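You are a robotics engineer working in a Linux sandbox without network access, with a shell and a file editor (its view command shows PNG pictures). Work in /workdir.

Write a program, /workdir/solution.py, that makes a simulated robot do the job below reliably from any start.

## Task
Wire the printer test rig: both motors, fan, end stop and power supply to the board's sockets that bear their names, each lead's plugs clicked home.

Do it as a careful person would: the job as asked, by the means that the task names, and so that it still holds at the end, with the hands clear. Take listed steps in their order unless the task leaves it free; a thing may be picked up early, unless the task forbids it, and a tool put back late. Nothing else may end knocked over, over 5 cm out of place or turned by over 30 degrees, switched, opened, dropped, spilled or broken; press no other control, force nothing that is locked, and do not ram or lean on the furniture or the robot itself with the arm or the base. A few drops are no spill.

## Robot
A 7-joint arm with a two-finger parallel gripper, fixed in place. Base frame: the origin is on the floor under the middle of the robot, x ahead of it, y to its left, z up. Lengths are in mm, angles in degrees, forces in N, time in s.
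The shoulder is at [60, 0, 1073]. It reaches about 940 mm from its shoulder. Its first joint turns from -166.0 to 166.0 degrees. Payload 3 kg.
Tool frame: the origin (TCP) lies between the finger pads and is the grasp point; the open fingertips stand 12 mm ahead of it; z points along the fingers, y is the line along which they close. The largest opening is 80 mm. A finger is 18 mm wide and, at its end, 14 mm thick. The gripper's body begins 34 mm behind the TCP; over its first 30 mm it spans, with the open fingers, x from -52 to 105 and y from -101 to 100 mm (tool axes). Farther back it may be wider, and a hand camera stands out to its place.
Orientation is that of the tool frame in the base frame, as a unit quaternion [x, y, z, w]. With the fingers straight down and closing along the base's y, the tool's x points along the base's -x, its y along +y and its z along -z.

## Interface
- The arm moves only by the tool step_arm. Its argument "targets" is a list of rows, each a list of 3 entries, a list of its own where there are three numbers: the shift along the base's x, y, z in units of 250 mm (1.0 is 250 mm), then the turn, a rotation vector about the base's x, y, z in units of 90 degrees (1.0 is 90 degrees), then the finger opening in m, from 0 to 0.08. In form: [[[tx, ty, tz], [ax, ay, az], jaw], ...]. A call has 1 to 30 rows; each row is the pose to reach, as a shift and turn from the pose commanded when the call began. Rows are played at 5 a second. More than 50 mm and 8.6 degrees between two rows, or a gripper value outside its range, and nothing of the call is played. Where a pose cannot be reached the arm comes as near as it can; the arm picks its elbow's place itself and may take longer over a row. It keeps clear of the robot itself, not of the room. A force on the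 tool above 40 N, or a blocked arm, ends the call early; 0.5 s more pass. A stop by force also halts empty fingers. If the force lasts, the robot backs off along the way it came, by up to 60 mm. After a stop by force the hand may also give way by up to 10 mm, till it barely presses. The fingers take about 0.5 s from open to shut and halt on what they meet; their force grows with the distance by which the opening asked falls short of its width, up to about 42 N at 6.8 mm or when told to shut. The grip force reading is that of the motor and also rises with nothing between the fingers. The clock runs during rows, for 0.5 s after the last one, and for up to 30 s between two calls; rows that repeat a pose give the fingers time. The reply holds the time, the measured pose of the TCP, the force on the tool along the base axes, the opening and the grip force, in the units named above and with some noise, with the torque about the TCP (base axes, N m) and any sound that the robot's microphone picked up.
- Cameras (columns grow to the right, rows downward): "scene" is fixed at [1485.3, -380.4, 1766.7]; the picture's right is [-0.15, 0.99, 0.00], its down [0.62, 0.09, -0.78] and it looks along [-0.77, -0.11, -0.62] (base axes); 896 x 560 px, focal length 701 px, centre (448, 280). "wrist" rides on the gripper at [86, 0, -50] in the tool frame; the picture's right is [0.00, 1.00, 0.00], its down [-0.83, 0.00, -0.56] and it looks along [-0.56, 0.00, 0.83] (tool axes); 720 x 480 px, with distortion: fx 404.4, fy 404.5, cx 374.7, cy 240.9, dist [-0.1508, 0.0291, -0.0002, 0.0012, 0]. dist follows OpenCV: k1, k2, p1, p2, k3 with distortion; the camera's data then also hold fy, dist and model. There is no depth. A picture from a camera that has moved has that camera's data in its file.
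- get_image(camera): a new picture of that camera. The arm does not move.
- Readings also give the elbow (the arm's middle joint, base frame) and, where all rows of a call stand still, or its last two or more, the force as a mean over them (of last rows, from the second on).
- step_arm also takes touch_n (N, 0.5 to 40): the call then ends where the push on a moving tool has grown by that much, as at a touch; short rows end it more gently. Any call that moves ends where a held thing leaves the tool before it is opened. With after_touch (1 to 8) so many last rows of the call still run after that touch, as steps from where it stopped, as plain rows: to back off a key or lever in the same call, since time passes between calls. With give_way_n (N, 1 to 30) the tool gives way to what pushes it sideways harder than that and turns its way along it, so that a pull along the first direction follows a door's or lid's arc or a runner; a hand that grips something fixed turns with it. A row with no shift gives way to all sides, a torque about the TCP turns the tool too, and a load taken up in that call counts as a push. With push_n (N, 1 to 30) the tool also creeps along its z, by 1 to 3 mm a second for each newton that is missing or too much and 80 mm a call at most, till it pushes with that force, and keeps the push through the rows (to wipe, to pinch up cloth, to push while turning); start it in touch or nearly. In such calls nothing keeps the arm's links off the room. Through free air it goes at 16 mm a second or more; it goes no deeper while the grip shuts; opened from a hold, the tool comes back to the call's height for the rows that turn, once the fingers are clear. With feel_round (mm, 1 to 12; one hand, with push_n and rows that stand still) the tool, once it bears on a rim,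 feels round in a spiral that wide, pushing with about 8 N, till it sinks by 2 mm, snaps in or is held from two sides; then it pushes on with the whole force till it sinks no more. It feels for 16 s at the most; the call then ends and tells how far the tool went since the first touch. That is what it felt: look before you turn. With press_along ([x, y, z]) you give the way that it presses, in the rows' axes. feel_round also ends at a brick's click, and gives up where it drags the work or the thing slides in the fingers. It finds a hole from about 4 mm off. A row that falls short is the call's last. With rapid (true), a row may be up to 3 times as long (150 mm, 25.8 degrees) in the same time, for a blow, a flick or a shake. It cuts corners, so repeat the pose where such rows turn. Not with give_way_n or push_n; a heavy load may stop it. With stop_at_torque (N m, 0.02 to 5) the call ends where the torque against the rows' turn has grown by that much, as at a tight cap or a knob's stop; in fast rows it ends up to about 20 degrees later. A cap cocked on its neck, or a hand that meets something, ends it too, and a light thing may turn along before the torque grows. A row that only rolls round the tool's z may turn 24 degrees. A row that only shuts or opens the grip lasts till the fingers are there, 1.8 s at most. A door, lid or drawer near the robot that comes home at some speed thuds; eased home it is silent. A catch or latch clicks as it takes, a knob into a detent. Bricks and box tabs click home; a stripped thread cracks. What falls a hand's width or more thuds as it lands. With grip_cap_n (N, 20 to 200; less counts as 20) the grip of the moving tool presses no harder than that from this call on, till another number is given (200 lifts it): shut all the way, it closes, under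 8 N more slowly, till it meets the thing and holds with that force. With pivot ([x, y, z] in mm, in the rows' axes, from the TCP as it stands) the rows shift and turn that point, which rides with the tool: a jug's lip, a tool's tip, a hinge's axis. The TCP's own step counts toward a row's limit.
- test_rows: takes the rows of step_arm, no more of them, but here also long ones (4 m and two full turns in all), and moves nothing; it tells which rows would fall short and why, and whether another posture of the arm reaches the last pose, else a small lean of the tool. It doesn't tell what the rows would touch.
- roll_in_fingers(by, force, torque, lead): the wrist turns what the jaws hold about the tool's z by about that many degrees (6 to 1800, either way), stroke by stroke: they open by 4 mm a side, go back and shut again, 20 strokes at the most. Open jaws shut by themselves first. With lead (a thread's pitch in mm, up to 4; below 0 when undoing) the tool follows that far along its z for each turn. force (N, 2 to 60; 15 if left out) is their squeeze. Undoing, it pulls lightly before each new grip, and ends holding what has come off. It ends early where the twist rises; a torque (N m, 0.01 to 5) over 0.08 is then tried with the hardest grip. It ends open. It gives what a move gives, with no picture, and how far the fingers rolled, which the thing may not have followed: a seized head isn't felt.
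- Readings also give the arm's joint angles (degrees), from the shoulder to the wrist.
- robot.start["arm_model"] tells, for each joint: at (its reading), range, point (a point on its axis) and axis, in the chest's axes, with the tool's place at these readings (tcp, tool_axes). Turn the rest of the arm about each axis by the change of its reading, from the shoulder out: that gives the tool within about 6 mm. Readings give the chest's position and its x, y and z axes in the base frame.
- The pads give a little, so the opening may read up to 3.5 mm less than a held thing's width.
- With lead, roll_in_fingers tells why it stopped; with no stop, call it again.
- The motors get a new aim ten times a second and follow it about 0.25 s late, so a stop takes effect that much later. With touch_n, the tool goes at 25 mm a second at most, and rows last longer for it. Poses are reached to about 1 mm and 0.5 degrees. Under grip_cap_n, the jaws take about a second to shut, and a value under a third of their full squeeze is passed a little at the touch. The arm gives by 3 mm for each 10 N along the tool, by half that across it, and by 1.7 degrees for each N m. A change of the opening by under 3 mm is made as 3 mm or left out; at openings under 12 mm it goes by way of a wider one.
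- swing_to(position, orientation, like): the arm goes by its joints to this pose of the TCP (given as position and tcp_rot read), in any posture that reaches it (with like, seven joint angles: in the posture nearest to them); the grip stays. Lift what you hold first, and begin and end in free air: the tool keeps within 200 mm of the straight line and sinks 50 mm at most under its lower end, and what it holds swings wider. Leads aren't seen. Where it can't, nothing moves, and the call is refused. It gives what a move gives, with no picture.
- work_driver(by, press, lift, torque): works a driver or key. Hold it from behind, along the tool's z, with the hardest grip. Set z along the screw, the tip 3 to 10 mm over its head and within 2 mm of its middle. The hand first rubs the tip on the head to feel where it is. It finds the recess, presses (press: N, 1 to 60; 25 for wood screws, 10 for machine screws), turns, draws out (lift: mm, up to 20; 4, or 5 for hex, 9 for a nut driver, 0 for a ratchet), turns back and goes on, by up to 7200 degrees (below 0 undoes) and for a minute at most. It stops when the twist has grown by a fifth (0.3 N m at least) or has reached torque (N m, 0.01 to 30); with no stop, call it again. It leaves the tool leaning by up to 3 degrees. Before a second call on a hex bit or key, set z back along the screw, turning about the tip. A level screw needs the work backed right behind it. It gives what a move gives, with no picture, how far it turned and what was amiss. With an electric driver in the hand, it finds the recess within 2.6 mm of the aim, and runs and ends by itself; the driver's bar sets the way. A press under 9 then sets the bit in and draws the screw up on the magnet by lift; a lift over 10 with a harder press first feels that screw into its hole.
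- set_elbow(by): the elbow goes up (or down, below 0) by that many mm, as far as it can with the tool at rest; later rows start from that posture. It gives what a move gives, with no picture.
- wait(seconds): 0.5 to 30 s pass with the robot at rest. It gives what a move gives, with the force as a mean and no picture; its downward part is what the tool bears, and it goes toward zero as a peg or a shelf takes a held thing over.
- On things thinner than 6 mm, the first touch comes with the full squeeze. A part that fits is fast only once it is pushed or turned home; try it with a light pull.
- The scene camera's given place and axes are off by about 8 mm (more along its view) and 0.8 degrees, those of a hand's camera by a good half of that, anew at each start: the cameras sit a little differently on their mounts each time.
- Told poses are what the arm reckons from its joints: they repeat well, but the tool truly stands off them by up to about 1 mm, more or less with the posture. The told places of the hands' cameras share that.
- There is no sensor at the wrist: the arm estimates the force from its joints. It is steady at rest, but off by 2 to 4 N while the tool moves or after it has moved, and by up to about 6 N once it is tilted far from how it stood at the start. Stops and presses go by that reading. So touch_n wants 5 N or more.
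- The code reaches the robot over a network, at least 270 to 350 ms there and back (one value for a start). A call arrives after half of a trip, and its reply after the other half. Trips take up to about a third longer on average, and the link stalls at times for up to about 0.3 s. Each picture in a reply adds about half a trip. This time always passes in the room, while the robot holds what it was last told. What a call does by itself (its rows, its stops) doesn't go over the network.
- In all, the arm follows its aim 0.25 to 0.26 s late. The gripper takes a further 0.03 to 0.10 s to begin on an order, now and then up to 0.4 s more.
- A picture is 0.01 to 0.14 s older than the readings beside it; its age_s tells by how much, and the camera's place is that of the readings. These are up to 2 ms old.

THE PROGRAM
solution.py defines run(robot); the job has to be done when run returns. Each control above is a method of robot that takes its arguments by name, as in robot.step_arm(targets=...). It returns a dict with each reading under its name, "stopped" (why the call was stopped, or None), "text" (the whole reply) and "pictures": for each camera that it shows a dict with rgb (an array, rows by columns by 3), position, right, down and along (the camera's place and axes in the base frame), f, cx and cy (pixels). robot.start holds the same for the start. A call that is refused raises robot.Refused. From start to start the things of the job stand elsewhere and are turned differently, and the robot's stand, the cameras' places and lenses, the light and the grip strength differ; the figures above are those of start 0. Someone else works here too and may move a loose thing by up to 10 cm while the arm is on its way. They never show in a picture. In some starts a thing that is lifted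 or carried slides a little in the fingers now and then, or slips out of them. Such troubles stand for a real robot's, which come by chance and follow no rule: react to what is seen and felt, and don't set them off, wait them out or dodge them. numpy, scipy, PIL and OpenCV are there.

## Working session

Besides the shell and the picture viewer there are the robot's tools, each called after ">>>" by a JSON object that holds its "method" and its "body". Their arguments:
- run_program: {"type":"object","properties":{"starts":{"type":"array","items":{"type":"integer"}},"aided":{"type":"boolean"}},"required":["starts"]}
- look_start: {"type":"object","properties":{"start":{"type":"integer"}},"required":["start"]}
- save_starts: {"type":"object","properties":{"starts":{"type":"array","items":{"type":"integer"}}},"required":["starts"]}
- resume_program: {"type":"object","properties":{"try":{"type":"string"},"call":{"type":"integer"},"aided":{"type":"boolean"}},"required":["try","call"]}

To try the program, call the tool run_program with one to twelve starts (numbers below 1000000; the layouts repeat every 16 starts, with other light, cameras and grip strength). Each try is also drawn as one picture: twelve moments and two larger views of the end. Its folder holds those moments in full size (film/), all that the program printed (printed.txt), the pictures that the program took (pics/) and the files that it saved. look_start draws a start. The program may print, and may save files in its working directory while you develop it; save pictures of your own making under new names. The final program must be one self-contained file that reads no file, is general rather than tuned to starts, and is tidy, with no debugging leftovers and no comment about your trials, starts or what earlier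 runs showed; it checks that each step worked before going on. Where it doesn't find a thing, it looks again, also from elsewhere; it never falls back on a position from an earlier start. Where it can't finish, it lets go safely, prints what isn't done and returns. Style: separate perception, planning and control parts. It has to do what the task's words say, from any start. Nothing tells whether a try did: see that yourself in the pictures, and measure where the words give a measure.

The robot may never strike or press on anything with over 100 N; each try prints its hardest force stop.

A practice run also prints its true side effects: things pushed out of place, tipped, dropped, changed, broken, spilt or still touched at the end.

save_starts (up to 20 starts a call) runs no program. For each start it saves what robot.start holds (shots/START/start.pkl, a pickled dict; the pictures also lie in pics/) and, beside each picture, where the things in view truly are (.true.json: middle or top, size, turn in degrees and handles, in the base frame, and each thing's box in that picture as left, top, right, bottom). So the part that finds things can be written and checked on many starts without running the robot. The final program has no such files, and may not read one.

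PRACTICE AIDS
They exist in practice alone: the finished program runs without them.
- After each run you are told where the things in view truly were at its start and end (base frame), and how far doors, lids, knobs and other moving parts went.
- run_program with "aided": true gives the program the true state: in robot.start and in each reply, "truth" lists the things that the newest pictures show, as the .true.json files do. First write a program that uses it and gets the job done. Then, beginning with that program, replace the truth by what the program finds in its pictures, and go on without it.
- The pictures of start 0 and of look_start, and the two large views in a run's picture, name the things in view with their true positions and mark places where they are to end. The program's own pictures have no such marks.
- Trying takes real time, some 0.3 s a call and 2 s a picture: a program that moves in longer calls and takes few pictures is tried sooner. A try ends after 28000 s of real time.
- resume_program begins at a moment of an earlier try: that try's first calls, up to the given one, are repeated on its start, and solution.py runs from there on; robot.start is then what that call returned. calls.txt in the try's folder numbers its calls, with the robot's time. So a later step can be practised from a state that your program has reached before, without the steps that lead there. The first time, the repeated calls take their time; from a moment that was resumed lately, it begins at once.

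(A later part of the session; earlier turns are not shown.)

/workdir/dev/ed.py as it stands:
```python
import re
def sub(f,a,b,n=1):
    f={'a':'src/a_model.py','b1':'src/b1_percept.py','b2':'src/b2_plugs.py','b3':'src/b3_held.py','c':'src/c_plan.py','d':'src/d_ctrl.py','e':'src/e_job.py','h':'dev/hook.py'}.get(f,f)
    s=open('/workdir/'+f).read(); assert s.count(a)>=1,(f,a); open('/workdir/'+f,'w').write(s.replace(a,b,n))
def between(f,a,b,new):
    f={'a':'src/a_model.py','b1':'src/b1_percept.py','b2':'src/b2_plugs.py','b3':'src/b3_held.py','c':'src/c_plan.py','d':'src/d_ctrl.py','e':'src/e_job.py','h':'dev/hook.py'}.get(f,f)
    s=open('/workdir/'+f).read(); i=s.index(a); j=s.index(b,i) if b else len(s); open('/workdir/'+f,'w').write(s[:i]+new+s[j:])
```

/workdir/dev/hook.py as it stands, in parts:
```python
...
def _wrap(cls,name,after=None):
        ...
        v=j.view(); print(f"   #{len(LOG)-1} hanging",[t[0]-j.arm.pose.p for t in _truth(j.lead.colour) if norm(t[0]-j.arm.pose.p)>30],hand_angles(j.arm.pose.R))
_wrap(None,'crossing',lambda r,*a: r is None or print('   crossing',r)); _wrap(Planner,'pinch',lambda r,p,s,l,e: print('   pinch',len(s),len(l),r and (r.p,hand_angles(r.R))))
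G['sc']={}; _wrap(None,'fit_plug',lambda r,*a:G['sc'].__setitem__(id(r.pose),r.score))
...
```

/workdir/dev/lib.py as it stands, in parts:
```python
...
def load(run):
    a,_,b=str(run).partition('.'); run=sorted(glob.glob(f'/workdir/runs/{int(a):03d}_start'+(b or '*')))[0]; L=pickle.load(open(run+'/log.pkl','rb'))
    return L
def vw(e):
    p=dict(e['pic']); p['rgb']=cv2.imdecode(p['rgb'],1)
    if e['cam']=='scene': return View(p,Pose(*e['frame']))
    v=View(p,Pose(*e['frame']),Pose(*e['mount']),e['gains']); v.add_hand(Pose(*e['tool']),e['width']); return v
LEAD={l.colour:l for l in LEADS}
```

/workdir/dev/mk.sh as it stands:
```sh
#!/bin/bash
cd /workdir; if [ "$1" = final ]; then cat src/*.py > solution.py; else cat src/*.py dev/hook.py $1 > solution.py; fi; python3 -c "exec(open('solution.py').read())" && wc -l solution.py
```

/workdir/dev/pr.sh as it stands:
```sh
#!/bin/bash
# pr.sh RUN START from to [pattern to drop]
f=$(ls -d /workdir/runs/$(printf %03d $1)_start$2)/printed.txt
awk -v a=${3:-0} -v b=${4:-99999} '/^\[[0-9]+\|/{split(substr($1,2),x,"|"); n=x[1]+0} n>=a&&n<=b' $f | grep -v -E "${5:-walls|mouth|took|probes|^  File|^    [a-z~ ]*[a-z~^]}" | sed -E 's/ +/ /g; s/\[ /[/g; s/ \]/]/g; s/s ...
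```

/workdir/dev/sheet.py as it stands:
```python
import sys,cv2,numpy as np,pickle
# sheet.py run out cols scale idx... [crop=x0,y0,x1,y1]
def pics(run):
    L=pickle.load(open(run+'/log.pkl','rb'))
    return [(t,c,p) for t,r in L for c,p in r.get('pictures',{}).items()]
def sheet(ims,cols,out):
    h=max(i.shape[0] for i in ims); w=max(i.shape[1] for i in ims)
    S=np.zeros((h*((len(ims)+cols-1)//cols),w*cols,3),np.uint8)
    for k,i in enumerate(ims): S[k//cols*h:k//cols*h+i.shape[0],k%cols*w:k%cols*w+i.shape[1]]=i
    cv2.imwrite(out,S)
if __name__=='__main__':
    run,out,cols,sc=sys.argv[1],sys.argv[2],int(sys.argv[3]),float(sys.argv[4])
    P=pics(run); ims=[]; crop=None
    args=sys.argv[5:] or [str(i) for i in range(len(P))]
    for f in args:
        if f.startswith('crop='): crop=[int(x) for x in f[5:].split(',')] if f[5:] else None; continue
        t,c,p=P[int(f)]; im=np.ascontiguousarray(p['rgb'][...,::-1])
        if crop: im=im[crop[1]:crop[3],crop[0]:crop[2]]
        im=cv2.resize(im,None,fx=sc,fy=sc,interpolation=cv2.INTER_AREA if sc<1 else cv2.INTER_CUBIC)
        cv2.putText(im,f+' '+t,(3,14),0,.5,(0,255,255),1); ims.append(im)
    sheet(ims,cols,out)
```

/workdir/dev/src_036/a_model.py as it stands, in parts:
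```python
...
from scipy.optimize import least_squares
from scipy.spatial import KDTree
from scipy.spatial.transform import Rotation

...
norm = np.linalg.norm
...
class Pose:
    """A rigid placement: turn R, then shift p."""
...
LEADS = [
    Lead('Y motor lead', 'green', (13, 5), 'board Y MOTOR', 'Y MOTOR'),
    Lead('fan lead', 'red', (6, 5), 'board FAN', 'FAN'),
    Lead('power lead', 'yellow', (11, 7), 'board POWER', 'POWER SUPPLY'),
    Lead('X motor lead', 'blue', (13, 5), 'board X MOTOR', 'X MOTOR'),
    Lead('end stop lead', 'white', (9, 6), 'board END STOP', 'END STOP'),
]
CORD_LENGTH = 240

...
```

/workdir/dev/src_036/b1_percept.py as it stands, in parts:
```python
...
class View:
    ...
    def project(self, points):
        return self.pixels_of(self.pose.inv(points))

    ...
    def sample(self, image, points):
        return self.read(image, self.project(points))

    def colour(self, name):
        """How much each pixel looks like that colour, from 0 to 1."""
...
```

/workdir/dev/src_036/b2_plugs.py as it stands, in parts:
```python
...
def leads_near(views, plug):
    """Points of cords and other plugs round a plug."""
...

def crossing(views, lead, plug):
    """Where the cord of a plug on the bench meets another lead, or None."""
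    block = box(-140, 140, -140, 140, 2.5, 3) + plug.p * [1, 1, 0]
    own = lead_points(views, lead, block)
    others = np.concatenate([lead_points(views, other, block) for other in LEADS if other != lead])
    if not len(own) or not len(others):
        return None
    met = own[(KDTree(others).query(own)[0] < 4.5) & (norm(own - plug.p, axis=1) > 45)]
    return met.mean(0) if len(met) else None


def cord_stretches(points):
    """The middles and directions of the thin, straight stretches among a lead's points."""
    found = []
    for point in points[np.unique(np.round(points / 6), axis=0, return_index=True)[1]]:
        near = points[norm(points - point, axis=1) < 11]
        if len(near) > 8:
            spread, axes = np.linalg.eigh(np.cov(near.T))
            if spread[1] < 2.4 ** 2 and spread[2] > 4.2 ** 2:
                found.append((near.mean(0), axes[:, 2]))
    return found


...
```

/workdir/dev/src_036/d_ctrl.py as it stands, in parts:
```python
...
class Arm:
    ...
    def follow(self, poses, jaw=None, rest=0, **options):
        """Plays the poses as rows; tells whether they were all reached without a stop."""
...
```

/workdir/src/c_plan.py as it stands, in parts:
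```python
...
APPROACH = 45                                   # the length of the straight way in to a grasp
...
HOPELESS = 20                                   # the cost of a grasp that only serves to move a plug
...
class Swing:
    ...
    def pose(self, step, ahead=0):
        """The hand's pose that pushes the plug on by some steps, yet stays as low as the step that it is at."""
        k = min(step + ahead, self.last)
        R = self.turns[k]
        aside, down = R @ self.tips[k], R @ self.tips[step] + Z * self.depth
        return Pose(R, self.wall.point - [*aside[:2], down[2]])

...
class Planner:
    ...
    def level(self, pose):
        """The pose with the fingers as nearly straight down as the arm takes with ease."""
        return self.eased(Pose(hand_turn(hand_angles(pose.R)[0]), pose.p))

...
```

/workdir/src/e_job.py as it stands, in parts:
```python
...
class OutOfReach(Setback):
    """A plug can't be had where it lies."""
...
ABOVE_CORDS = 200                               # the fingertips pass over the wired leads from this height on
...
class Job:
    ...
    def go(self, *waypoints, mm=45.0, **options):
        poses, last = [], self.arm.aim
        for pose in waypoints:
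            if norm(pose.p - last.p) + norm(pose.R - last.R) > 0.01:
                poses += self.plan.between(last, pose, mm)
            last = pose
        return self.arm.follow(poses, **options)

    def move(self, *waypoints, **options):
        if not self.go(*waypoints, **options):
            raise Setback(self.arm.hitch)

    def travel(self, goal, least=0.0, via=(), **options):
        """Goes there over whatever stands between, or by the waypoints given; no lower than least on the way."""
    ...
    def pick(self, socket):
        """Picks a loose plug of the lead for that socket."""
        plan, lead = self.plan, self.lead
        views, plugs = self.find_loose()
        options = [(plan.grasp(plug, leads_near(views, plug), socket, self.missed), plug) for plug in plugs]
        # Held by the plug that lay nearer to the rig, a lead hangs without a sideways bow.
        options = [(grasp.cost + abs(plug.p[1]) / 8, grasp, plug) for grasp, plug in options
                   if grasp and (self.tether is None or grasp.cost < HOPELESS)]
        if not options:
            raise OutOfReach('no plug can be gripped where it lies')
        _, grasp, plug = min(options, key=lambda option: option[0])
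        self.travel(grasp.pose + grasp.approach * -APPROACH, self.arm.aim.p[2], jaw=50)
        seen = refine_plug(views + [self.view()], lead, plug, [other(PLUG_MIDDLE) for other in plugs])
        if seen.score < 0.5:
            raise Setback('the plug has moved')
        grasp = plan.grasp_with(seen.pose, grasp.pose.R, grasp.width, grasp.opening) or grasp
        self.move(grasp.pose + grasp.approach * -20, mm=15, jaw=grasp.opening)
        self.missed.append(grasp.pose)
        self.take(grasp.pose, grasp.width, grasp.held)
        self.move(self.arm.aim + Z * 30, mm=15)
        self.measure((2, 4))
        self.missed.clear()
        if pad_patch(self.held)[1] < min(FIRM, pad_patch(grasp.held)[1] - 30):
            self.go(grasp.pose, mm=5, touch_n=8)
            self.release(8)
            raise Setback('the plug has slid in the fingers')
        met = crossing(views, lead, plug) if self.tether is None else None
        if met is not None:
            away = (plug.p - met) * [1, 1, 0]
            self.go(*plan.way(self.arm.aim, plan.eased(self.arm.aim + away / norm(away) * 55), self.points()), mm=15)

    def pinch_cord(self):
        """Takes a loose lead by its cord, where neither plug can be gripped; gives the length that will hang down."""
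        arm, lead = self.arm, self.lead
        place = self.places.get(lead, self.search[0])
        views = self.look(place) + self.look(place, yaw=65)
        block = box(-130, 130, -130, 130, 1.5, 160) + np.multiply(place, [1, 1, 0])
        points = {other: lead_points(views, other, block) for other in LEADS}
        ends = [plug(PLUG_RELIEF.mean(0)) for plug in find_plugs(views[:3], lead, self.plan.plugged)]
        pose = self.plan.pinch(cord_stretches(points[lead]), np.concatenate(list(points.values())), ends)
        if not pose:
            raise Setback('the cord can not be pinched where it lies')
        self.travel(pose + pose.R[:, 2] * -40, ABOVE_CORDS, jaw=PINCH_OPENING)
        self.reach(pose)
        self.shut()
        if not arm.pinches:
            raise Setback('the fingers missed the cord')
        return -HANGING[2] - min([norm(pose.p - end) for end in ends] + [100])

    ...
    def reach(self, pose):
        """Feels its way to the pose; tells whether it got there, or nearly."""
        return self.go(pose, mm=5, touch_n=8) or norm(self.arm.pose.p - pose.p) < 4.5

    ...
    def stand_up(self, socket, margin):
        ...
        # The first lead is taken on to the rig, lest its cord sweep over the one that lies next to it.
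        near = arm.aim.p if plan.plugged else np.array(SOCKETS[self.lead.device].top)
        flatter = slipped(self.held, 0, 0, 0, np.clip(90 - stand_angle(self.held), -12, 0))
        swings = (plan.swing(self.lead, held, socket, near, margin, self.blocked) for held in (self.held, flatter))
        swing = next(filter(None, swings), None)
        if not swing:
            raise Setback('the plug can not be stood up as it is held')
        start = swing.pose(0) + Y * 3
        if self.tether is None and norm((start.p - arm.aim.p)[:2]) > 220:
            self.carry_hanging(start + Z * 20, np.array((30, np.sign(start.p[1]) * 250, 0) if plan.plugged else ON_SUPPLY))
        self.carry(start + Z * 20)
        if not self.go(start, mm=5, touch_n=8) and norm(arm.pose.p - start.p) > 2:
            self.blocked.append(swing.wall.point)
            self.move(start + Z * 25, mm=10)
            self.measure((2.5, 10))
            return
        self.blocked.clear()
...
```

>>> {"method": "resume_program", "body": {"try": "040_start16", "call": 10, "aided": true}}

```text
start 16: the program ran to its end; ended at 46 s after 20 calls; force stops 0; side effects: rig green lead b is still touched; picture: runs/042_start16/film.png
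truly, at the start (base frame, mm): green motor lead middle [735.0, -179.0, 884.0]; green plug middle [744.0, -102.0, 885.0], turned -169.0 degrees; green plug middle [697.0, -113.0, 885.0], turned -169.0 degrees; red fan lead middle [728.0, -249.0, 883.0]; red plug middle [679.0, -190.0, 886.0], turned -121.0 degrees; red plug middle [655.0, -231.0, 885.0], turned -124.0 degrees; yellow power lead middle [422.0, -678.0, 883.0]; yellow plug middle [401.0, -604.0, 885.0], turned -146.0 degrees; yellow plug middle [361.0, -631.0, 885.0], turned -146.0 degrees; white switch lead middle [317.0, -638.0, 883.0]; white plug middle [259.0, -582.0, 885.0], turned -106.0 degrees; white plug middle [246.0, -628.0, 885.0], turned -106.0 degrees; blue motor lead middle [208.0, -751.0, 883.0]; blue plug middle [192.0, -676.0, 885.0], turned -150.0 degrees; blue plug middle [151.0, -700.0, 885.0], turned -150.0 degrees
truly, at the end (base frame, mm): green motor lead middle [730.0, -275.0, 1073.0]; green plug middle [742.0, -284.0, 941.0], turned 33.0 degrees; green plug middle [733.0, -220.0, 1173.0], turned -168.0 degrees; red fan lead middle [735.0, -248.0, 884.0]; red plug middle [670.0, -243.0, 886.0], turned 67.0 degrees; red plug middle [666.0, -264.0, 887.0], turned 118.0 degrees; yellow power lead middle [422.0, -678.0, 883.0]; yellow plug middle [401.0, -604.0, 885.0], turned -146.0 degrees; yellow plug middle [361.0, -631.0, 885.0], turned -146.0 degrees; white switch lead middle [317.0, -638.0, 883.0]; blue motor lead middle [208.0, -751.0, 883.0]; wire brush middle [834.0, -353.0, 900.0], turned -132.0 degrees; glue stick middle [969.0, -375.0, 928.0], turned -135.0 degrees; glass wash jar middle [679.0, -509.0, 925.0], turned -135.0 degrees; sponge middle [895.0, -449.0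, 896.0]; empty spool middle [806.0, -544.0, 903.0], turned -127.0 degrees
truly, parts that move: frame corner screw turns from 0 (shut) to 1440 (open) degrees: 0 at the start, 0 to 0 on the way, 0 at the end; kitchen scale tare button slides from 0 (shut) to 2 (open) mm: -0 at the start, -0 to -0 on the way, -0 at the end
   #2 plug [-40.  317.7   5. ] dir 146 dip -2 roll 5 sc 0.95 err [-0.7 -0.4 -0.9] 2
   #2 plug [-14.1 358.2   4.9] dir 146 dip -2 roll 1 sc 0.94 err [-0.1 -0.9 -1.1] 2
   grasp [-33.7  -0.    0. ] [-37.5 316.   13. ] open 30 w 16.0 cost 2.0 others 352
   took w 15.2 f 26.1 off [ 0.6 -0.5  0.7]
   crossing [ 64.7 265.7   2.5]
100 3 [ 65.2 265.1 100.9] red [array([ 37.3, 219.6,   9.1]), array([ 28.9, 202.5,   5.9])] green [array([ 31.3, 326.7,   8. ]), array([ 61.9, 268.1,  93.9])]
160 4 [ 64.7 265.1 160.2] red [array([ 62.1, 211.4,  20.3]), array([ 40.9, 190.6,   8.9])] green [array([ 50.4, 319. ,  13.2]), array([ 61.2, 267.4, 152.9])]
220 5 [ 64.6 264.8 221.2] red [array([ 31.5, 207.2,   8. ]), array([ 44.6, 188.6,   5.9])] green [array([ 75.9, 307.1,  17.3]), array([ 61.2, 267.4, 213.9])]
300 6 [ 64.8 265.5 301.3] red [array([ 32.8, 207.3,   6.9]), array([ 45.2, 189.4,   7.8])] green [array([118.8, 218.3,  63.4]), array([ 61.9, 268.1, 293.9])]
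cpu 2
```

```bash
cd /workdir/dev; cat > e2.py <<'EOF'
from ed import *
between('b2','def crossing(views, lead, plug):','def cord_stretches','''def free_strand(views, lead, plug):
    """How far the cord of a plug on the bench runs till it goes under another lead, and where; or 0 and None."""
    step, tail = 0.7, plug([0, 0, -33])
    view = min(views, key=lambda view: norm(view.project(plug([0, 0, -70])) - view.centre))
    x, y = np.meshgrid(*[np.arange(-150, 150, step)] * 2)
    points = np.stack([x + tail[0], y + tail[1], np.full_like(x, 2.5)], -1)
    shown = {other: view.sample(view.colour(other.colour) * view.free, points) > 0.5 for other in LEADS}
    own, others = shown.pop(lead), np.any(list(shown.values()), 0)

    def gap(mask):
        return cv2.distanceTransform(np.uint8(~mask), cv2.DIST_L2, 3) * step

    _, labels, stats, _ = cv2.connectedComponentsWithStats(np.uint8(own))
    thick = np.isin(labels, labels[gap(~own) > 4])
    cord = own & ~thick & (stats[labels, cv2.CC_STAT_AREA] * step ** 2 > 25)
    strand = cord & (labels == labels.flat[np.argmin(np.where(cord, np.hypot(x, y), np.inf))])
    under = strand & (gap(others) < 2.5) & (gap(cord & ~strand) < 14) & (gap(thick) > 12)
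    return (strand.sum() * step ** 2 / CORD_THICKNESS, points[under].mean(0)) if under.any() else (0.0, None)


''')
sub('a',"CORD_LENGTH = 240","CORD_LENGTH, CORD_THICKNESS = 240, 3.5")
sub('a',"from scipy.spatial import KDTree\n","")
between('e',"        options = [(plan.grasp(plug, leads_near","        self.travel(grasp.pose + grasp.approach * -APPROACH","""        options = []
        for plug in plugs:
            grasp = plan.grasp(plug, leads_near(views, plug), socket, self.missed)
            free, under = free_strand(views, lead, plug) if self.tether is None else (0, None)
            # Held by the plug that lay nearer to the rig, a lead hangs without a sideways bow.
            if grasp and (self.tether is None or grasp.cost < HOPELESS):
                options.append((grasp.cost + abs(plug.p[1]) / 8 - free / 4, grasp, plug, under))
        if not options:
            raise OutOfReach('no plug can be gripped where it lies')
        _, grasp, plug, under = min(options, key=lambda option: option[0])
""")
between('e',"        met = crossing(views","    def pinch_cord","""        if under is not None:
            # Lifted right there, the cord is steep and the other lead slides off it.
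            self.move(*(plan.level(Pose(self.arm.aim.R, under + Z * z)) for z in (100, 290)), mm=15)

""")
sub('e',"if self.tether is None and norm((start.p - arm.aim.p)[:2]) > 220:","if self.tether is None and (norm((start.p - arm.aim.p)[:2]) > 220 or arm.aim.p[2] > ABOVE_CORDS):")
sub('e',"""        return self.go(pose, mm=5, touch_n=8) or norm(self.arm.pose.p - pose.p) < 4.5""","""        near = pose + pose.R[:, 2] * -3
        poses = self.plan.between(self.arm.aim, near, 5) + self.plan.between(near, pose, 1.1)
        return self.arm.follow(poses, touch_n=8) or norm(self.arm.pose.p - pose.p) < 4.5""")
sub('h',"_wrap(None,'crossing',lambda r,*a: r is None or print('   crossing',r))","_wrap(None,'free_strand',lambda r,*a: r[1] is None or print('   crossing',round(r[0]),r[1]))")
EOF
python3 e2.py; grep -n KDTree ../src/*.py; cat > t37.py <<'EOF'
from lib import *
n=0
for d in sorted(glob.glob('/workdir/runs/0[34][0-9]_start*')):
    if int(os.path.basename(d)[:3])<33 or not os.path.exists(d+'/log.pkl'): continue
    L=pickle.load(open(d+'/log.pkl','rb'))
    for i,e in enumerate(L):
        if e.get('plugs') and 'board' in (e['step'] or '') and i>=2:
            V=[vw(x) for x in L[i-2:i+1]]; r=[(c,np.round(p[1][:2]),free_strand(V,LEAD[c],Pose(*p))) for c,p,s in e['plugs']]; n+=1
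            if any(x[2][1] is not None for x in r): print(os.path.basename(d),i,*[(c,p,round(f[0]),None if f[1] is None else f[1][:2].round()) for c,p,f in r])
print(n)
EOF
time python3 t37.py | sed 's/array//g'
```

```text
033_start0 7 ('green', ([-48., 323.]), 87, ([ 40., 263.])) ('green', ([-23., 364.]), 179, ([ 52., 260.]))
033_start2 7 ('green', ([  4., 304.]), 114, ([130., 271.])) ('green', ([ 23., 348.]), 128, ([135., 277.]))
034_start0 7 ('green', ([-48., 323.]), 88, ([ 40., 263.])) ('green', ([-22., 364.]), 178, ([ 52., 260.]))
034_start2 7 ('green', ([  5., 304.]), 114, ([131., 271.])) ('green', ([ 25., 348.]), 127, ([135., 277.]))
036_start0 7 ('green', ([-48., 323.]), 87, ([ 40., 263.])) ('green', ([-22., 364.]), 177, ([ 52., 260.]))
040_start16 7 ('green', ([-48., 323.]), 84, ([ 39., 263.])) ('green', ([-22., 364.]), 171, ([ 52., 260.]))
137
real	0m24.101s
user	0m23.549s
sys	0m1.499s
```

```bash
cd /workdir; dev/pr.sh 40 15 470 560 'grasp|plug \[|took|mouth' | cut -c1-150; echo; dev/pr.sh 40 24 375 445 'grasp|plug \[|took|mouth' | cut -c1-150
```

```text
[480|932] stand_up white END STOP
 wall ([-1.0, -118.0, 24.0], 42, 3.2, 21)
 swing 1/5/11 1/7/16 1/10/19 1/12/24 2/14/27 4/15/25 8/13/23 11/12/23 12/14/26 12/17/32
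 #91 held [-3.2 9.2] 62 sc 0.45@62 0.30@96 w 10 exp [-2.2 7.1] 50 true [-5.4 10.1] [31, 30]
[495|956] stand_up white END STOP
 wall ([-1.0, -118.0, 24.0], 41, 3.2, 12)
 swing 1/5/10 1/8/14 2/10/20 2/14/26 2/18/32
 #92 held [-3.4 9.3] 60 sc 0.42@60 0.35@60 w 10 exp [-4. 8.9] 54 true [-5.5 10.5] [33, 32]
[504|970] stand_up white END STOP
 wall ([-1.0, -118.0, 24.0], 40, 3.2, 12)
 swing 1/5/10 1/8/15 1/11/21 1/14/27 1/17/32
 #93 held [-4.3 9.8] 60 sc 0.46@60 0.39@60 w 10 exp [-3.8 9.2] 56 true [-5. 10.3] [34, 33]
[513|983] insert white END STOP
end stop lead: the plug can not go in as it is held
[514|986] put_down white 
[521|1001] pick white END STOP
 #98 held [1.7 8.4] 64 sc 0.57 w 10 exp [2.4 8.7] 64 true [1.6 8.8] [3, -3]
[534|1026] stand_up white END STOP
 wall ([-1.0, -118.0, 24.0], 41, 6.0, 13)
 swing 0/6/13 2/7/15 6/6/15 10/5/12 13/5/11
 #99 held [-5.2 9.9] 22 sc 0.65@22 0.30@64 w 10 exp [-3.2 8.5] 15 true [-5.4 9.8] [21, 21]
[544|1044] insert white END STOP
 #100 held [-5.2 9.8] 21 sc 0.59 w 10 exp [-5.2 9.9] 22 true [-5.4 9.4] [22, 22]
 probes [6.6, 5.7, 7.1] -> [0. 2.] hand [89.9 21.4 -0.1]
 push 5.6/7 4.0/11 4.0/12 0.6/8 True grip 27.0
[557|1069] check white 
All ten plugs have clicked home.
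cpu 91 
..................................................................................................................................

[382|730] pick blue X MOTOR
 #78 held [3.8 11.3] 96 sc 0.72 w 10 exp [2.3 12.6] 84 true [0.1 11.1] [101, 90]
[395|751] stand_up blue X MOTOR
 wall ([-1.0, -118.0, 24.0], 42, 3.2, 20)
 swing 2/4/8 2/6/12 3/8/16 8/6/10 12/3/5 16/1/3 19/-0/3 20/-0/2
 #79 held [-7.8 16.4] 32 sc 0.57@32 0.30@96 w 10 exp [-6.2 11.6] 19 true [-10.1 17.] [25, 25]
[408|772] insert blue X MOTOR
X motor lead: the plug can not go in as it is held
[409|774] put_down blue 
[416|788] pick blue X MOTOR
 #84 held [1.8 6.6] 91 sc 0.78 w 15 exp [2.8 7.8] 90 true [1.3 5.6] [90, 90]
[429|810] stand_up blue X MOTOR
 wall ([-1.0, -118.0, 24.0], 42, 4.5, 18)
 swing 1/4/11 2/7/14 3/8/16 6/8/16 12/4/9 15/3/7 18/2/6
 #85 held [-5.8 9.6] 28 sc 0.71@28 0.30@91 w 15 exp [-3.3 7.3] 19 true [-7.8 10.4] [27, 23]
[441|831] insert blue X MOTOR
 #86 held [-5.5 9.5] 28 sc 0.72 w 15 exp [-5.8 9.6] 28 true [-5.9 8.3] [29, 27]
 probes [6.7, 7.4, 6.3] -> [-1. -0.] hand [0.1 27.6 -0.1]
 push 6.7/5 6.7/10 6.0/12 5.6/13 4.1/13 0.3/8 True grip 30.6
```

```bash
cd /workdir; sed -i "s/'\\\\n'+'\.'\*DOTS/'\\\\n'+' '*DOTS+'.'/" dev/hook.py; grep -n "DOTS" dev/hook.py; dev/mk.sh
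```

```text
129:        pickle.dump(LOG,open('log.pkl','wb')); print('cpu',round(time.process_time()-t),'\n'+' '*DOTS+'.')
130:DOTS=4000
1975 solution.py
```

>>> {"method": "run_program", "body": {"starts": [32,17,18,19,20,25,27,28,29,30], "aided": true}}

```text
start 32: the program ran to its end; ended at 1430 s after 766 calls; force stops 0; side effects: none; picture: runs/043_start32/film.png
truly, at the start (base frame, mm): green motor lead middle [735.0, -179.0, 884.0]; green plug middle [744.0, -102.0, 885.0], turned -169.0 degrees; green plug middle [697.0, -113.0, 885.0], turned -169.0 degrees; red fan lead middle [728.0, -249.0, 883.0]; red plug middle [679.0, -190.0, 886.0], turned -121.0 degrees; red plug middle [655.0, -231.0, 885.0], turned -124.0 degrees; yellow power lead middle [422.0, -678.0, 883.0]; yellow plug middle [401.0, -604.0, 885.0], turned -146.0 degrees; yellow plug middle [361.0, -631.0, 885.0], turned -146.0 degrees; white switch lead middle [317.0, -638.0, 883.0]; white plug middle [259.0, -582.0, 885.0], turned -106.0 degrees; white plug middle [246.0, -628.0, 885.0], turned -106.0 degrees; blue motor lead middle [208.0, -751.0, 883.0]; blue plug middle [192.0, -676.0, 885.0], turned -150.0 degrees; blue plug middle [151.0, -700.0, 885.0], turned -150.0 degrees
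truly, at the end (base frame, mm): green motor lead middle [531.0, -426.0, 955.0]; green plug middle [524.0, -343.0, 915.0], turned -136.0 degrees; green plug middle [534.0, -452.0, 952.0], turned 45.0 degrees; red fan lead middle [484.0, -439.0, 938.0]; red plug middle [502.0, -366.0, 915.0], turned -136.0 degrees; red plug middle [472.0, -484.0, 914.0], turned 45.0 degrees; yellow power lead middle [596.0, -332.0, 943.0]; yellow plug middle [547.0, -319.0, 915.0], turned -135.0 degrees; yellow plug middle [608.0, -285.0, 940.0], turned 45.0 degrees; white switch lead middle [461.0, -461.0, 955.0]; white plug middle [478.0, -390.0, 915.0], turned -135.0 degrees; white plug middle [411.0, -457.0, 914.0], turned -135.0 degrees; blue motor lead middle [524.0, -404.0, 972.0]; blue plug middle [589.0, -395.0, 950.0], turned -135.0 degrees; blue plug middle [454.0, -414.0, 915.0], turned 46.0 degrees; glass wash jar middle [679.0, -509.0, 925.0], turned -135.0 degrees
truly, parts that move: frame corner screw turns from 0 (shut) to 1440 (open) degrees: 0 at the start, 0 to 0 on the way, 0 at the end
                                                                                                                                                                                                                                                                                                                                                                                                                                                                                                                                                                                                                                                                                                                                                                                                                                                                                                                                                                                                                                                                                                                                                                                                                                                                                                                                      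                                                                                                                                                                                                                                                                                                                                                                                                                                                                                                                                                                                                                                                                                                                                                                                                                                                                                                                                                                                                                                                                                                                                                                                                                                                            .

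start 17: the program ran to its end; ended at 1217 s after 637 calls; force stops 0; side effects: none; picture: runs/043_start17/film.png
truly, at the start (base frame, mm): green motor lead middle [880.0, 287.0, 883.0]; green plug middle [817.0, 332.0, 885.0], turned -108.0 degrees; green plug middle [803.0, 286.0, 885.0], turned -108.0 degrees; red fan lead middle [808.0, 249.0, 883.0]; red plug middle [737.0, 283.0, 885.0], turned -93.0 degrees; red plug middle [734.0, 235.0, 885.0], turned -93.0 degrees; yellow power lead middle [745.0, -272.0, 883.0]; yellow plug middle [690.0, -255.0, 885.0], turned -116.0 degrees; yellow plug middle [669.0, -298.0, 885.0], turned -116.0 degrees; white switch lead middle [845.0, -304.0, 883.0]; white plug middle [770.0, -289.0, 885.0], turned -84.0 degrees; white plug middle [775.0, -336.0, 885.0], turned -84.0 degrees; blue motor lead middle [745.0, -406.0, 883.0]; blue plug middle [669.0, -415.0, 885.0], turned -65.0 degrees; blue plug middle [689.0, -459.0, 885.0], turned -65.0 degrees
truly, at the end (base frame, mm): green motor lead middle [782.0, -13.0, 939.0]; green plug middle [796.0, -43.0, 950.0], turned -90.0 degrees; green plug middle [714.0, 28.0, 915.0], turned -91.0 degrees; red fan lead middle [759.0, -44.0, 945.0]; red plug middle [714.0, -4.0, 915.0], turned -90.0 degrees; red plug middle [776.0, -109.0, 914.0], turned -91.0 degrees; yellow power lead middle [754.0, 93.0, 943.0]; yellow plug middle [713.0, 61.0, 915.0], turned -90.0 degrees; yellow plug middle [732.0, 129.0, 940.0], turned -90.0 degrees; white switch lead middle [723.0, -89.0, 981.0]; white plug middle [713.0, -38.0, 915.0], turned -90.0 degrees; white plug middle [711.0, -133.0, 914.0], turned 90.0 degrees; blue motor lead middle [761.0,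 -32.0, 964.0]; blue plug middle [715.0, -72.0, 916.0], turned -90.0 degrees; blue plug middle [796.0, 36.0, 950.0], turned -91.0 degrees; glass wash jar middle [940.0, 20.0, 925.0], turned -90.0 degrees
truly, parts that move: frame corner screw turns from 0 (shut) to 1440 (open) degrees: 0 at the start, 0 to 0 on the way, 0 at the end
                                                                                                                                                                                                                                                                                                                                                                                                                                                                                                                                                                                                                                                                                                                                                                                                                                                                                                                                                                                                                                                                                                                                                                                                                                                                                                                                                                                                                                                                                                                                                                                                                                                                                                                                                                                                                                                                                                                                                                                                                                                                                                                                             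                                                                                                                                                                                                                                                                                                                                                                                                                                                     .

start 18: the program ran to its end; ended at 972 s after 520 calls; force stops 0; side effects: none; picture: runs/043_start18/film.png
truly, at the start (base frame, mm): green motor lead middle [703.0, 289.0, 883.0]; green plug middle [645.0, 339.0, 885.0], turned -113.0 degrees; green plug middle [626.0, 295.0, 885.0], turned -113.0 degrees; red fan lead middle [780.0, 237.0, 883.0]; red plug middle [714.0, 276.0, 886.0], turned -103.0 degrees; red plug middle [704.0, 228.0, 885.0], turned -102.0 degrees; yellow power lead middle [755.0, -280.0, 884.0]; yellow plug middle [686.0, -241.0, 885.0], turned -104.0 degrees; yellow plug middle [680.0, -293.0, 886.0], turned -101.0 degrees; white switch lead middle [718.0, -339.0, 883.0]; white plug middle [641.0, -335.0, 885.0], turned -76.0 degrees; white plug middle [653.0, -381.0, 885.0], turned -76.0 degrees; blue motor lead middle [729.0, -425.0, 883.0]; blue plug middle [652.0, -421.0, 885.0], turned -75.0 degrees; blue plug middle [665.0, -467.0, 885.0], turned -75.0 degrees
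truly, at the end (base frame, mm): green motor lead middle [682.0, -13.0, 943.0]; green plug middle [697.0, -43.0, 950.0], turned -90.0 degrees; green plug middle [613.0, 27.0, 915.0], turned -90.0 degrees; red fan lead middle [674.0, -60.0, 937.0]; red plug middle [676.0, -109.0, 914.0], turned -89.0 degrees; red plug middle [614.0, -5.0, 915.0], turned -91.0 degrees; yellow power lead middle [654.0, 86.0, 939.0]; yellow plug middle [613.0, 61.0, 915.0], turned -90.0 degrees; yellow plug middle [631.0, 128.0, 940.0], turned 90.0 degrees; white switch lead middle [623.0, -68.0, 946.0]; white plug middle [612.0, -38.0, 915.0], turned -90.0 degrees; white plug middle [612.0, -134.0, 914.0], turned 91.0 degrees; blue motor lead middle [675.0, -29.0, 960.0]; blue plug middle [615.0, -71.0, 916.0], turned -90.0 degrees; blue plug middle [696.0, 37.0, 950.0], turned -90.0 degrees; glass wash jar middle [840.0, 20.0, 925.0], turned -90.0 degrees
truly, parts that move: frame corner screw turns from 0 (shut) to 1440 (open) degrees: 0 at the start, 0 to 0 on the way, 0 at the end
                                                                                                                                                                                                                                                                                                                                                                                                                                                                                                                                                                                                                                                                                                                                                                                                                                                                                                                                                                                                                                                                                                                                                                                                                                                                                                                                                               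                                                                                                                                                                                                                                                                                                                                                                                                                                                                                                                                                                                                                                                                                                                                                                                                                                                                                                                                                                                                                                                                                                                                                                                                                                   .

start 19: the program ran to its end; ended at 851 s after 456 calls; force stops 0; side effects: none; picture: runs/043_start19/film.png
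truly, at the start (base frame, mm): green motor lead middle [831.0, 220.0, 883.0]; green plug middle [758.0, 245.0, 885.0], turned -91.0 degrees; green plug middle [757.0, 197.0, 885.0], turned -91.0 degrees; red fan lead middle [721.0, 156.0, 883.0]; red plug middle [646.0, 174.0, 885.0], turned -85.0 degrees; red plug middle [650.0, 126.0, 885.0], turned -85.0 degrees; yellow power lead middle [747.0, -349.0, 883.0]; yellow plug middle [675.0, -318.0, 885.0], turned -97.0 degrees; yellow plug middle [673.0, -366.0, 885.0], turned -96.0 degrees; white switch lead middle [805.0, -394.0, 884.0]; white plug middle [728.0, -386.0, 886.0], turned -78.0 degrees; white plug middle [738.0, -434.0, 885.0], turned -76.0 degrees; blue motor lead middle [689.0, -555.0, 883.0]; blue plug middle [616.0, -533.0, 885.0], turned -89.0 degrees; blue plug middle [617.0, -581.0, 885.0], turned -89.0 degrees
truly, at the end (base frame, mm): green motor lead middle [723.0, -131.0, 952.0]; green plug middle [663.0, -72.0, 915.0], turned -90.0 degrees; green plug middle [747.0, -143.0, 950.0], turned 90.0 degrees; red fan lead middle [717.0, -144.0, 953.0]; red plug middle [727.0, -209.0, 914.0], turned -89.0 degrees; red plug middle [663.0, -105.0, 915.0], turned -91.0 degrees; yellow power lead middle [704.0, -24.0, 961.0]; yellow plug middle [662.0, -39.0, 915.0], turned -90.0 degrees; yellow plug middle [682.0, 28.0, 940.0], turned 90.0 degrees; white switch lead middle [695.0, -193.0, 972.0]; white plug middle [663.0, -138.0, 915.0], turned -90.0 degrees; white plug middle [663.0, -233.0, 914.0], turned -90.0 degrees; blue motor lead middle [707.0, -127.0, 964.0]; blue plug middle [664.0, -171.0, 915.0], turned -89.0 degrees; blue plug middle [746.0, -65.0, 950.0], turned -90.0 degrees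; glass wash jar middle [890.0, -80.0, 925.0], turned -90.0 degrees
truly, parts that move: frame corner screw turns from 0 (shut) to 1440 (open) degrees: 0 at the start, 0 to 0 on the way, 0 at the end
                                                                                                                                                                                                                                                                                                                                                                                                                                                                                                                                                                                                                                                                                                                                                                                                                                                                                                                                                                                                                                                                                                                                                                                                                                                                                                                                                                                                                                                                                                                                                                                                                                                                                                                                                                                                                                                                                                                                                                                                                                                                                                                                                                                                                                                                                     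                                                                                                                                                                                                                                                                                                             .

start 20: the program ran to its end; ended at 975 s after 535 calls; force stops 0; side effects: none; picture: runs/043_start20/film.png
truly, at the start (base frame, mm): green motor lead middle [614.0, 295.0, 883.0]; green plug middle [559.0, 349.0, 885.0], turned -117.0 degrees; green plug middle [538.0, 307.0, 885.0], turned -117.0 degrees; red fan lead middle [613.0, 216.0, 883.0]; red plug middle [547.0, 255.0, 885.0], turned -103.0 degrees; red plug middle [536.0, 208.0, 885.0], turned -103.0 degrees; yellow power lead middle [556.0, -276.0, 883.0]; yellow plug middle [481.0, -259.0, 885.0], turned -85.0 degrees; yellow plug middle [485.0, -306.0, 885.0], turned -85.0 degrees; white switch lead middle [629.0, -308.0, 883.0]; white plug middle [553.0, -319.0, 885.0], turned -64.0 degrees; white plug middle [573.0, -362.0, 885.0], turned -64.0 degrees; blue motor lead middle [630.0, -462.0, 883.0]; blue plug middle [570.0, -415.0, 885.0], turned -110.0 degrees; blue plug middle [553.0, -460.0, 885.0], turned -110.0 degrees
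truly, at the end (base frame, mm): green motor lead middle [579.0, -30.0, 950.0]; green plug middle [597.0, -43.0, 950.0], turned -90.0 degrees; green plug middle [514.0, 27.0, 915.0], turned -90.0 degrees; red fan lead middle [570.0, -44.0, 945.0]; red plug middle [577.0, -109.0, 914.0], turned -89.0 degrees; red plug middle [514.0, -5.0, 915.0], turned -91.0 degrees; yellow power lead middle [559.0, 78.0, 950.0]; yellow plug middle [512.0, 61.0, 915.0], turned -90.0 degrees; yellow plug middle [533.0, 128.0, 940.0], turned 90.0 degrees; white switch lead middle [554.0, -99.0, 949.0]; white plug middle [514.0, -38.0, 915.0], turned -90.0 degrees; white plug middle [514.0, -133.0, 914.0], turned -90.0 degrees; blue motor lead middle [567.0, -31.0, 964.0]; blue plug middle [514.0, -70.0, 915.0], turned -89.0 degrees; blue plug middle [597.0, 37.0, 950.0], turned -90.0 degrees; glass wash jar middle [740.0, 20.0, 925.0], turned -90.0 degrees
truly, parts that move: frame corner screw turns from 0 (shut) to 1440 (open) degrees: 0 at the start, 0 to 0 on the way, 0 at the end
                                                                                                                                                                                                                                                                                                                                                                                                                                                                                                                                                                                                                                                                                                                                                                                                                                                                                                                                                                                                                                                                                                                                                                                                                                                                                                                                                              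                                                                                                                                                                                                                                                                                                                                                                                                                                                                                                                                                                                                                                                                                                                                                                                                                                                                                                                                                                                                                                                                                                                                                                                                                                    .

start 25: the program ran to its end; ended at 1290 s after 682 calls; force stops 0; side effects: none; picture: runs/043_start25/film.png
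truly, at the start (base frame, mm): green motor lead middle [709.0, 219.0, 883.0]; green plug middle [633.0, 229.0, 885.0], turned -80.0 degrees; green plug middle [642.0, 182.0, 885.0], turned -80.0 degrees; red fan lead middle [626.0, 108.0, 883.0]; red plug middle [570.0, 160.0, 885.0], turned -115.0 degrees; red plug middle [550.0, 116.0, 885.0], turned -115.0 degrees; yellow power lead middle [603.0, -334.0, 883.0]; yellow plug middle [526.0, -332.0, 885.0], turned -74.0 degrees; yellow plug middle [539.0, -378.0, 885.0], turned -74.0 degrees; white switch lead middle [696.0, -405.0, 883.0]; white plug middle [620.0, -392.0, 885.0], turned -82.0 degrees; white plug middle [627.0, -440.0, 885.0], turned -82.0 degrees; blue motor lead middle [725.0, -535.0, 883.0]; blue plug middle [659.0, -497.0, 885.0], turned -102.0 degrees; blue plug middle [649.0, -544.0, 885.0], turned -102.0 degrees; wire brush middle [790.0, 140.0, 900.0], turned -87.0 degrees
truly, at the end (base frame, mm): green motor lead middle [634.0, -121.0, 956.0]; green plug middle [647.0, -143.0, 950.0], turned -90.0 degrees; green plug middle [563.0, -72.0, 915.0], turned -90.0 degrees; red fan lead middle [621.0, -148.0, 967.0]; red plug middle [563.0, -104.0, 915.0], turned -90.0 degrees; red plug middle [626.0, -209.0, 914.0], turned -90.0 degrees; yellow power lead middle [606.0, -16.0, 954.0]; yellow plug middle [562.0, -39.0, 915.0], turned -90.0 degrees; yellow plug middle [582.0, 28.0, 940.0], turned 90.0 degrees; white switch lead middle [583.0, -191.0, 979.0]; white plug middle [564.0, -137.0, 915.0], turned -90.0 degrees; white plug middle [562.0, -233.0, 914.0], turned 90.0 degrees; blue motor lead middle [603.0, -117.0, 966.0]; blue plug middle [563.0, -170.0, 915.0], turned -90.0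 degrees; blue plug middle [646.0, -65.0, 950.0], turned -90.0 degrees; glass wash jar middle [790.0, -80.0, 925.0], turned -90.0 degrees
truly, parts that move: frame corner screw turns from 0 (shut) to 1440 (open) degrees: 0 at the start, 0 to 0 on the way, 0 at the end
                                                                                                                                                                                                                                                                                                                                                                                                                                                                                                                                                                                                                                                                                                                                                                                                                                                                                                                                                                                                                                                                                                                                                                                                                                                                                                                                                                                                                                                                                                                                                                                                                                                                                                                                                                                                                                                                                                                                                                                                                                                                                                                                                                                                               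                                                                                                                                                                                                                                                                                                                                                                                   .

start 27: the program ran to its end; ended at 1152 s after 609 calls; force stops 0; side effects: none; picture: runs/043_start27/film.png
truly, at the start (base frame, mm): green motor lead middle [764.0, 354.0, 883.0]; green plug middle [704.0, 402.0, 885.0], turned -111.0 degrees; green plug middle [687.0, 358.0, 885.0], turned -111.0 degrees; red fan lead middle [697.0, 300.0, 883.0]; red plug middle [622.0, 314.0, 885.0], turned -82.0 degrees; red plug middle [629.0, 266.0, 885.0], turned -82.0 degrees; yellow power lead middle [681.0, -181.0, 883.0]; yellow plug middle [607.0, -160.0, 885.0], turned -88.0 degrees; yellow plug middle [609.0, -208.0, 885.0], turned -88.0 degrees; white switch lead middle [693.0, -256.0, 883.0]; white plug middle [617.0, -267.0, 885.0], turned -63.0 degrees; white plug middle [639.0, -310.0, 885.0], turned -63.0 degrees; blue motor lead middle [759.0, -401.0, 883.0]; blue plug middle [694.0, -361.0, 885.0], turned -104.0 degrees; blue plug middle [683.0, -407.0, 885.0], turned -104.0 degrees
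truly, at the end (base frame, mm): green motor lead middle [684.0, 32.0, 951.0]; green plug middle [696.0, 7.0, 950.0], turned -90.0 degrees; green plug middle [613.0, 77.0, 915.0], turned -91.0 degrees; red fan lead middle [665.0, 7.0, 944.0]; red plug middle [677.0, -59.0, 914.0], turned -90.0 degrees; red plug middle [613.0, 46.0, 915.0], turned -92.0 degrees; yellow power lead middle [657.0, 133.0, 939.0]; yellow plug middle [614.0, 111.0, 915.0], turned -90.0 degrees; yellow plug middle [634.0, 178.0, 941.0], turned 90.0 degrees; white switch lead middle [652.0, -49.0, 961.0]; white plug middle [614.0, 12.0, 915.0], turned -90.0 degrees; white plug middle [612.0, -83.0, 914.0], turned -90.0 degrees; blue motor lead middle [664.0, 18.0, 961.0]; blue plug middle [696.0, 86.0, 950.0], turned -90.0 degrees; blue plug middle [614.0, -21.0, 915.0], turned 89.0 degrees; glass wash jar middle [840.0, 70.0, 925.0], turned -90.0 degrees
truly, parts that move: frame corner screw turns from 0 (shut) to 1440 (open) degrees: 0 at the start, 0 to 0 on the way, 0 at the end
                                                                                                                                                                                                                                                                                                                                                                                                                                                                                                                                                                                                                                                                                                                                                                                                                                                                                                                                                                                                                                                                                                                                                                                                                                                                                                                                                                      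                                                                                                                                                                                                                                                                                                                                                                                                                                                                                                                                                                                                                                                                                                                                                                                                                                                                                                                                                                                                                                                                                                                                                                                                                            .

start 28: the program ran to its end; ended at 900 s after 494 calls; force stops 0; side effects: none; picture: runs/043_start28/film.png
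truly, at the start (base frame, mm): green motor lead middle [592.0, 453.0, 883.0]; green plug middle [517.0, 468.0, 885.0], turned -84.0 degrees; green plug middle [522.0, 421.0, 885.0], turned -84.0 degrees; red fan lead middle [670.0, 309.0, 883.0]; red plug middle [616.0, 364.0, 885.0], turned -118.0 degrees; red plug middle [594.0, 321.0, 885.0], turned -118.0 degrees; yellow power lead middle [607.0, -143.0, 883.0]; yellow plug middle [540.0, -106.0, 885.0], turned -101.0 degrees; yellow plug middle [531.0, -153.0, 885.0], turned -101.0 degrees; white switch lead middle [748.0, -223.0, 883.0]; white plug middle [672.0, -210.0, 885.0], turned -82.0 degrees; white plug middle [679.0, -257.0, 885.0], turned -82.0 degrees; blue motor lead middle [750.0, -308.0, 883.0]; blue plug middle [674.0, -300.0, 885.0], turned -78.0 degrees; blue plug middle [684.0, -347.0, 885.0], turned -78.0 degrees
truly, at the end (base frame, mm): green motor lead middle [628.0, 69.0, 951.0]; green plug middle [647.0, 57.0, 950.0], turned -90.0 degrees; green plug middle [563.0, 126.0, 915.0], turned -91.0 degrees; red fan lead middle [616.0, 56.0, 946.0]; red plug middle [625.0, -9.0, 914.0], turned -90.0 degrees; red plug middle [563.0, 95.0, 915.0], turned -92.0 degrees; yellow power lead middle [607.0, 177.0, 961.0]; yellow plug middle [563.0, 161.0, 915.0], turned -90.0 degrees; yellow plug middle [582.0, 228.0, 940.0], turned 90.0 degrees; white switch lead middle [584.0, 25.0, 939.0]; white plug middle [565.0, 62.0, 916.0], turned -90.0 degrees; white plug middle [562.0, -34.0, 914.0], turned 90.0 degrees; blue motor lead middle [617.0, 71.0, 968.0]; blue plug middle [563.0, 29.0, 915.0], turned -90.0 degrees; blue plug middle [647.0, 136.0, 950.0], turned -90.0 degrees; glass wash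 jar middle [790.0, 120.0, 925.0], turned -90.0 degrees
truly, parts that move: frame corner screw turns from 0 (shut) to 1440 (open) degrees: 0 at the start, 0 to 0 on the way, 0 at the end
                                                                                                                                                                                                                                                                                                                                                                                                                                                                                                                                                                                                                                                                                                                                                                                                                                                                                                                                                                                                                                                                                                                                                                                                                                                                                                                                                                                                                                                                                                                                                                                                                                                                                                                                                                                                                                                                                                                                                                                                                                                                                                                                                                                                                                                                                                 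                                                                                                                                                                                                                                                                                                 .

start 29: the program ran to its end; ended at 982 s after 513 calls; force stops 0; side effects: none; picture: runs/043_start29/film.png
truly, at the start (base frame, mm): green motor lead middle [748.0, 412.0, 883.0]; green plug middle [671.0, 410.0, 885.0], turned -70.0 degrees; green plug middle [687.0, 365.0, 885.0], turned -70.0 degrees; red fan lead middle [776.0, 268.0, 883.0]; red plug middle [703.0, 293.0, 885.0], turned -91.0 degrees; red plug middle [703.0, 245.0, 885.0], turned -91.0 degrees; yellow power lead middle [635.0, -220.0, 883.0]; yellow plug middle [564.0, -192.0, 885.0], turned -94.0 degrees; yellow plug middle [561.0, -240.0, 885.0], turned -94.0 degrees; white switch lead middle [658.0, -323.0, 883.0]; white plug middle [604.0, -308.0, 885.0], turned -118.0 degrees; white plug middle [582.0, -351.0, 885.0], turned -118.0 degrees; blue motor lead middle [717.0, -401.0, 883.0]; blue plug middle [665.0, -345.0, 886.0], turned -119.0 degrees; blue plug middle [642.0, -387.0, 885.0], turned -119.0 degrees
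truly, at the end (base frame, mm): green motor lead middle [682.0, 32.0, 953.0]; green plug middle [695.0, 7.0, 950.0], turned -90.0 degrees; green plug middle [613.0, 77.0, 915.0], turned -91.0 degrees; red fan lead middle [655.0, -7.0, 955.0]; red plug middle [675.0, -59.0, 914.0], turned -90.0 degrees; red plug middle [614.0, 46.0, 915.0], turned -90.0 degrees; yellow power lead middle [655.0, 122.0, 958.0]; yellow plug middle [613.0, 111.0, 916.0], turned -90.0 degrees; yellow plug middle [633.0, 178.0, 940.0], turned 90.0 degrees; white switch lead middle [645.0, -13.0, 958.0]; white plug middle [612.0, 12.0, 915.0], turned -91.0 degrees; white plug middle [614.0, -83.0, 914.0], turned -90.0 degrees; blue motor lead middle [672.0, 18.0, 967.0]; blue plug middle [697.0, 87.0, 950.0], turned 90.0 degrees; blue plug middle [614.0, -21.0, 915.0], turned -90.0 degrees; glass wash jar middle [840.0, 70.0, 925.0], turned -90.0 degrees
truly, parts that move: frame corner screw turns from 0 (shut) to 1440 (open) degrees: 0 at the start, 0 to 0 on the way, 0 at the end
                                                                                                                                                                                                                                                                                                                                                                                                                                                                                                                                                                                                                                                                                                                                                                                                                                                                                                                                                                                                                                                                                                                                                                                                                                                                                                                                                                     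                                                                                                                                                                                                                                                                                                                                                                                                                                                                                                                                                                                                                                                                                                                                                                                                                                                                                                                                                                                                                                                                                                                                                                                                                             .

start 30: the program ran to its end; ended at 1085 s after 574 calls; force stops 0; side effects: none; picture: runs/043_start30/film.png
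truly, at the start (base frame, mm): green motor lead middle [780.0, 416.0, 883.0]; green plug middle [710.0, 448.0, 885.0], turned -96.0 degrees; green plug middle [705.0, 400.0, 885.0], turned -96.0 degrees; red fan lead middle [815.0, 330.0, 883.0]; red plug middle [743.0, 357.0, 885.0], turned -92.0 degrees; red plug middle [742.0, 309.0, 885.0], turned -92.0 degrees; yellow power lead middle [750.0, -186.0, 883.0]; yellow plug middle [680.0, -153.0, 885.0], turned -97.0 degrees; yellow plug middle [674.0, -201.0, 885.0], turned -97.0 degrees; white switch lead middle [885.0, -230.0, 883.0]; white plug middle [814.0, -205.0, 885.0], turned -90.0 degrees; white plug middle [810.0, -252.0, 885.0], turned -92.0 degrees; blue motor lead middle [770.0, -316.0, 883.0]; blue plug middle [697.0, -339.0, 885.0], turned -54.0 degrees; blue plug middle [725.0, -378.0, 885.0], turned -54.0 degrees
truly, at the end (base frame, mm): green motor lead middle [780.0, 88.0, 941.0]; green plug middle [797.0, 57.0, 950.0], turned -90.0 degrees; green plug middle [713.0, 128.0, 915.0], turned -91.0 degrees; red fan lead middle [772.0, 45.0, 945.0]; red plug middle [775.0, -9.0, 914.0], turned -90.0 degrees; red plug middle [713.0, 95.0, 915.0], turned -90.0 degrees; yellow power lead middle [763.0, 179.0, 948.0]; yellow plug middle [714.0, 159.0, 916.0], turned -91.0 degrees; yellow plug middle [733.0, 228.0, 940.0], turned 90.0 degrees; white switch lead middle [734.0, 28.0, 941.0]; white plug middle [714.0, 62.0, 915.0], turned -91.0 degrees; white plug middle [712.0, -32.0, 914.0], turned 89.0 degrees; blue motor lead middle [773.0, 70.0, 963.0]; blue plug middle [713.0, 29.0, 915.0], turned -90.0 degrees; blue plug middle [797.0, 137.0, 950.0], turned -90.0 degrees; glass wash jar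 middle [940.0, 120.0, 925.0], turned -90.0 degrees
truly, parts that move: frame corner screw turns from 0 (shut) to 1440 (open) degrees: 0 at the start, 0 to 0 on the way, 0 at the end
                                                                                                                                                                                                                                                                                                                                                                                                                                                                                                                                                                                                                                                                                                                                                                                                                                                                                                                                                                                                                                                                                                                                                                                                                                                                                                                                                                                                                                                                                                                                                                                                                                                                                                                                                                                                                                                                                                                                                                                                                                                                                                                                                                                                                                                                                                     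                                                                                                                                                                                                                                                                                             .
```

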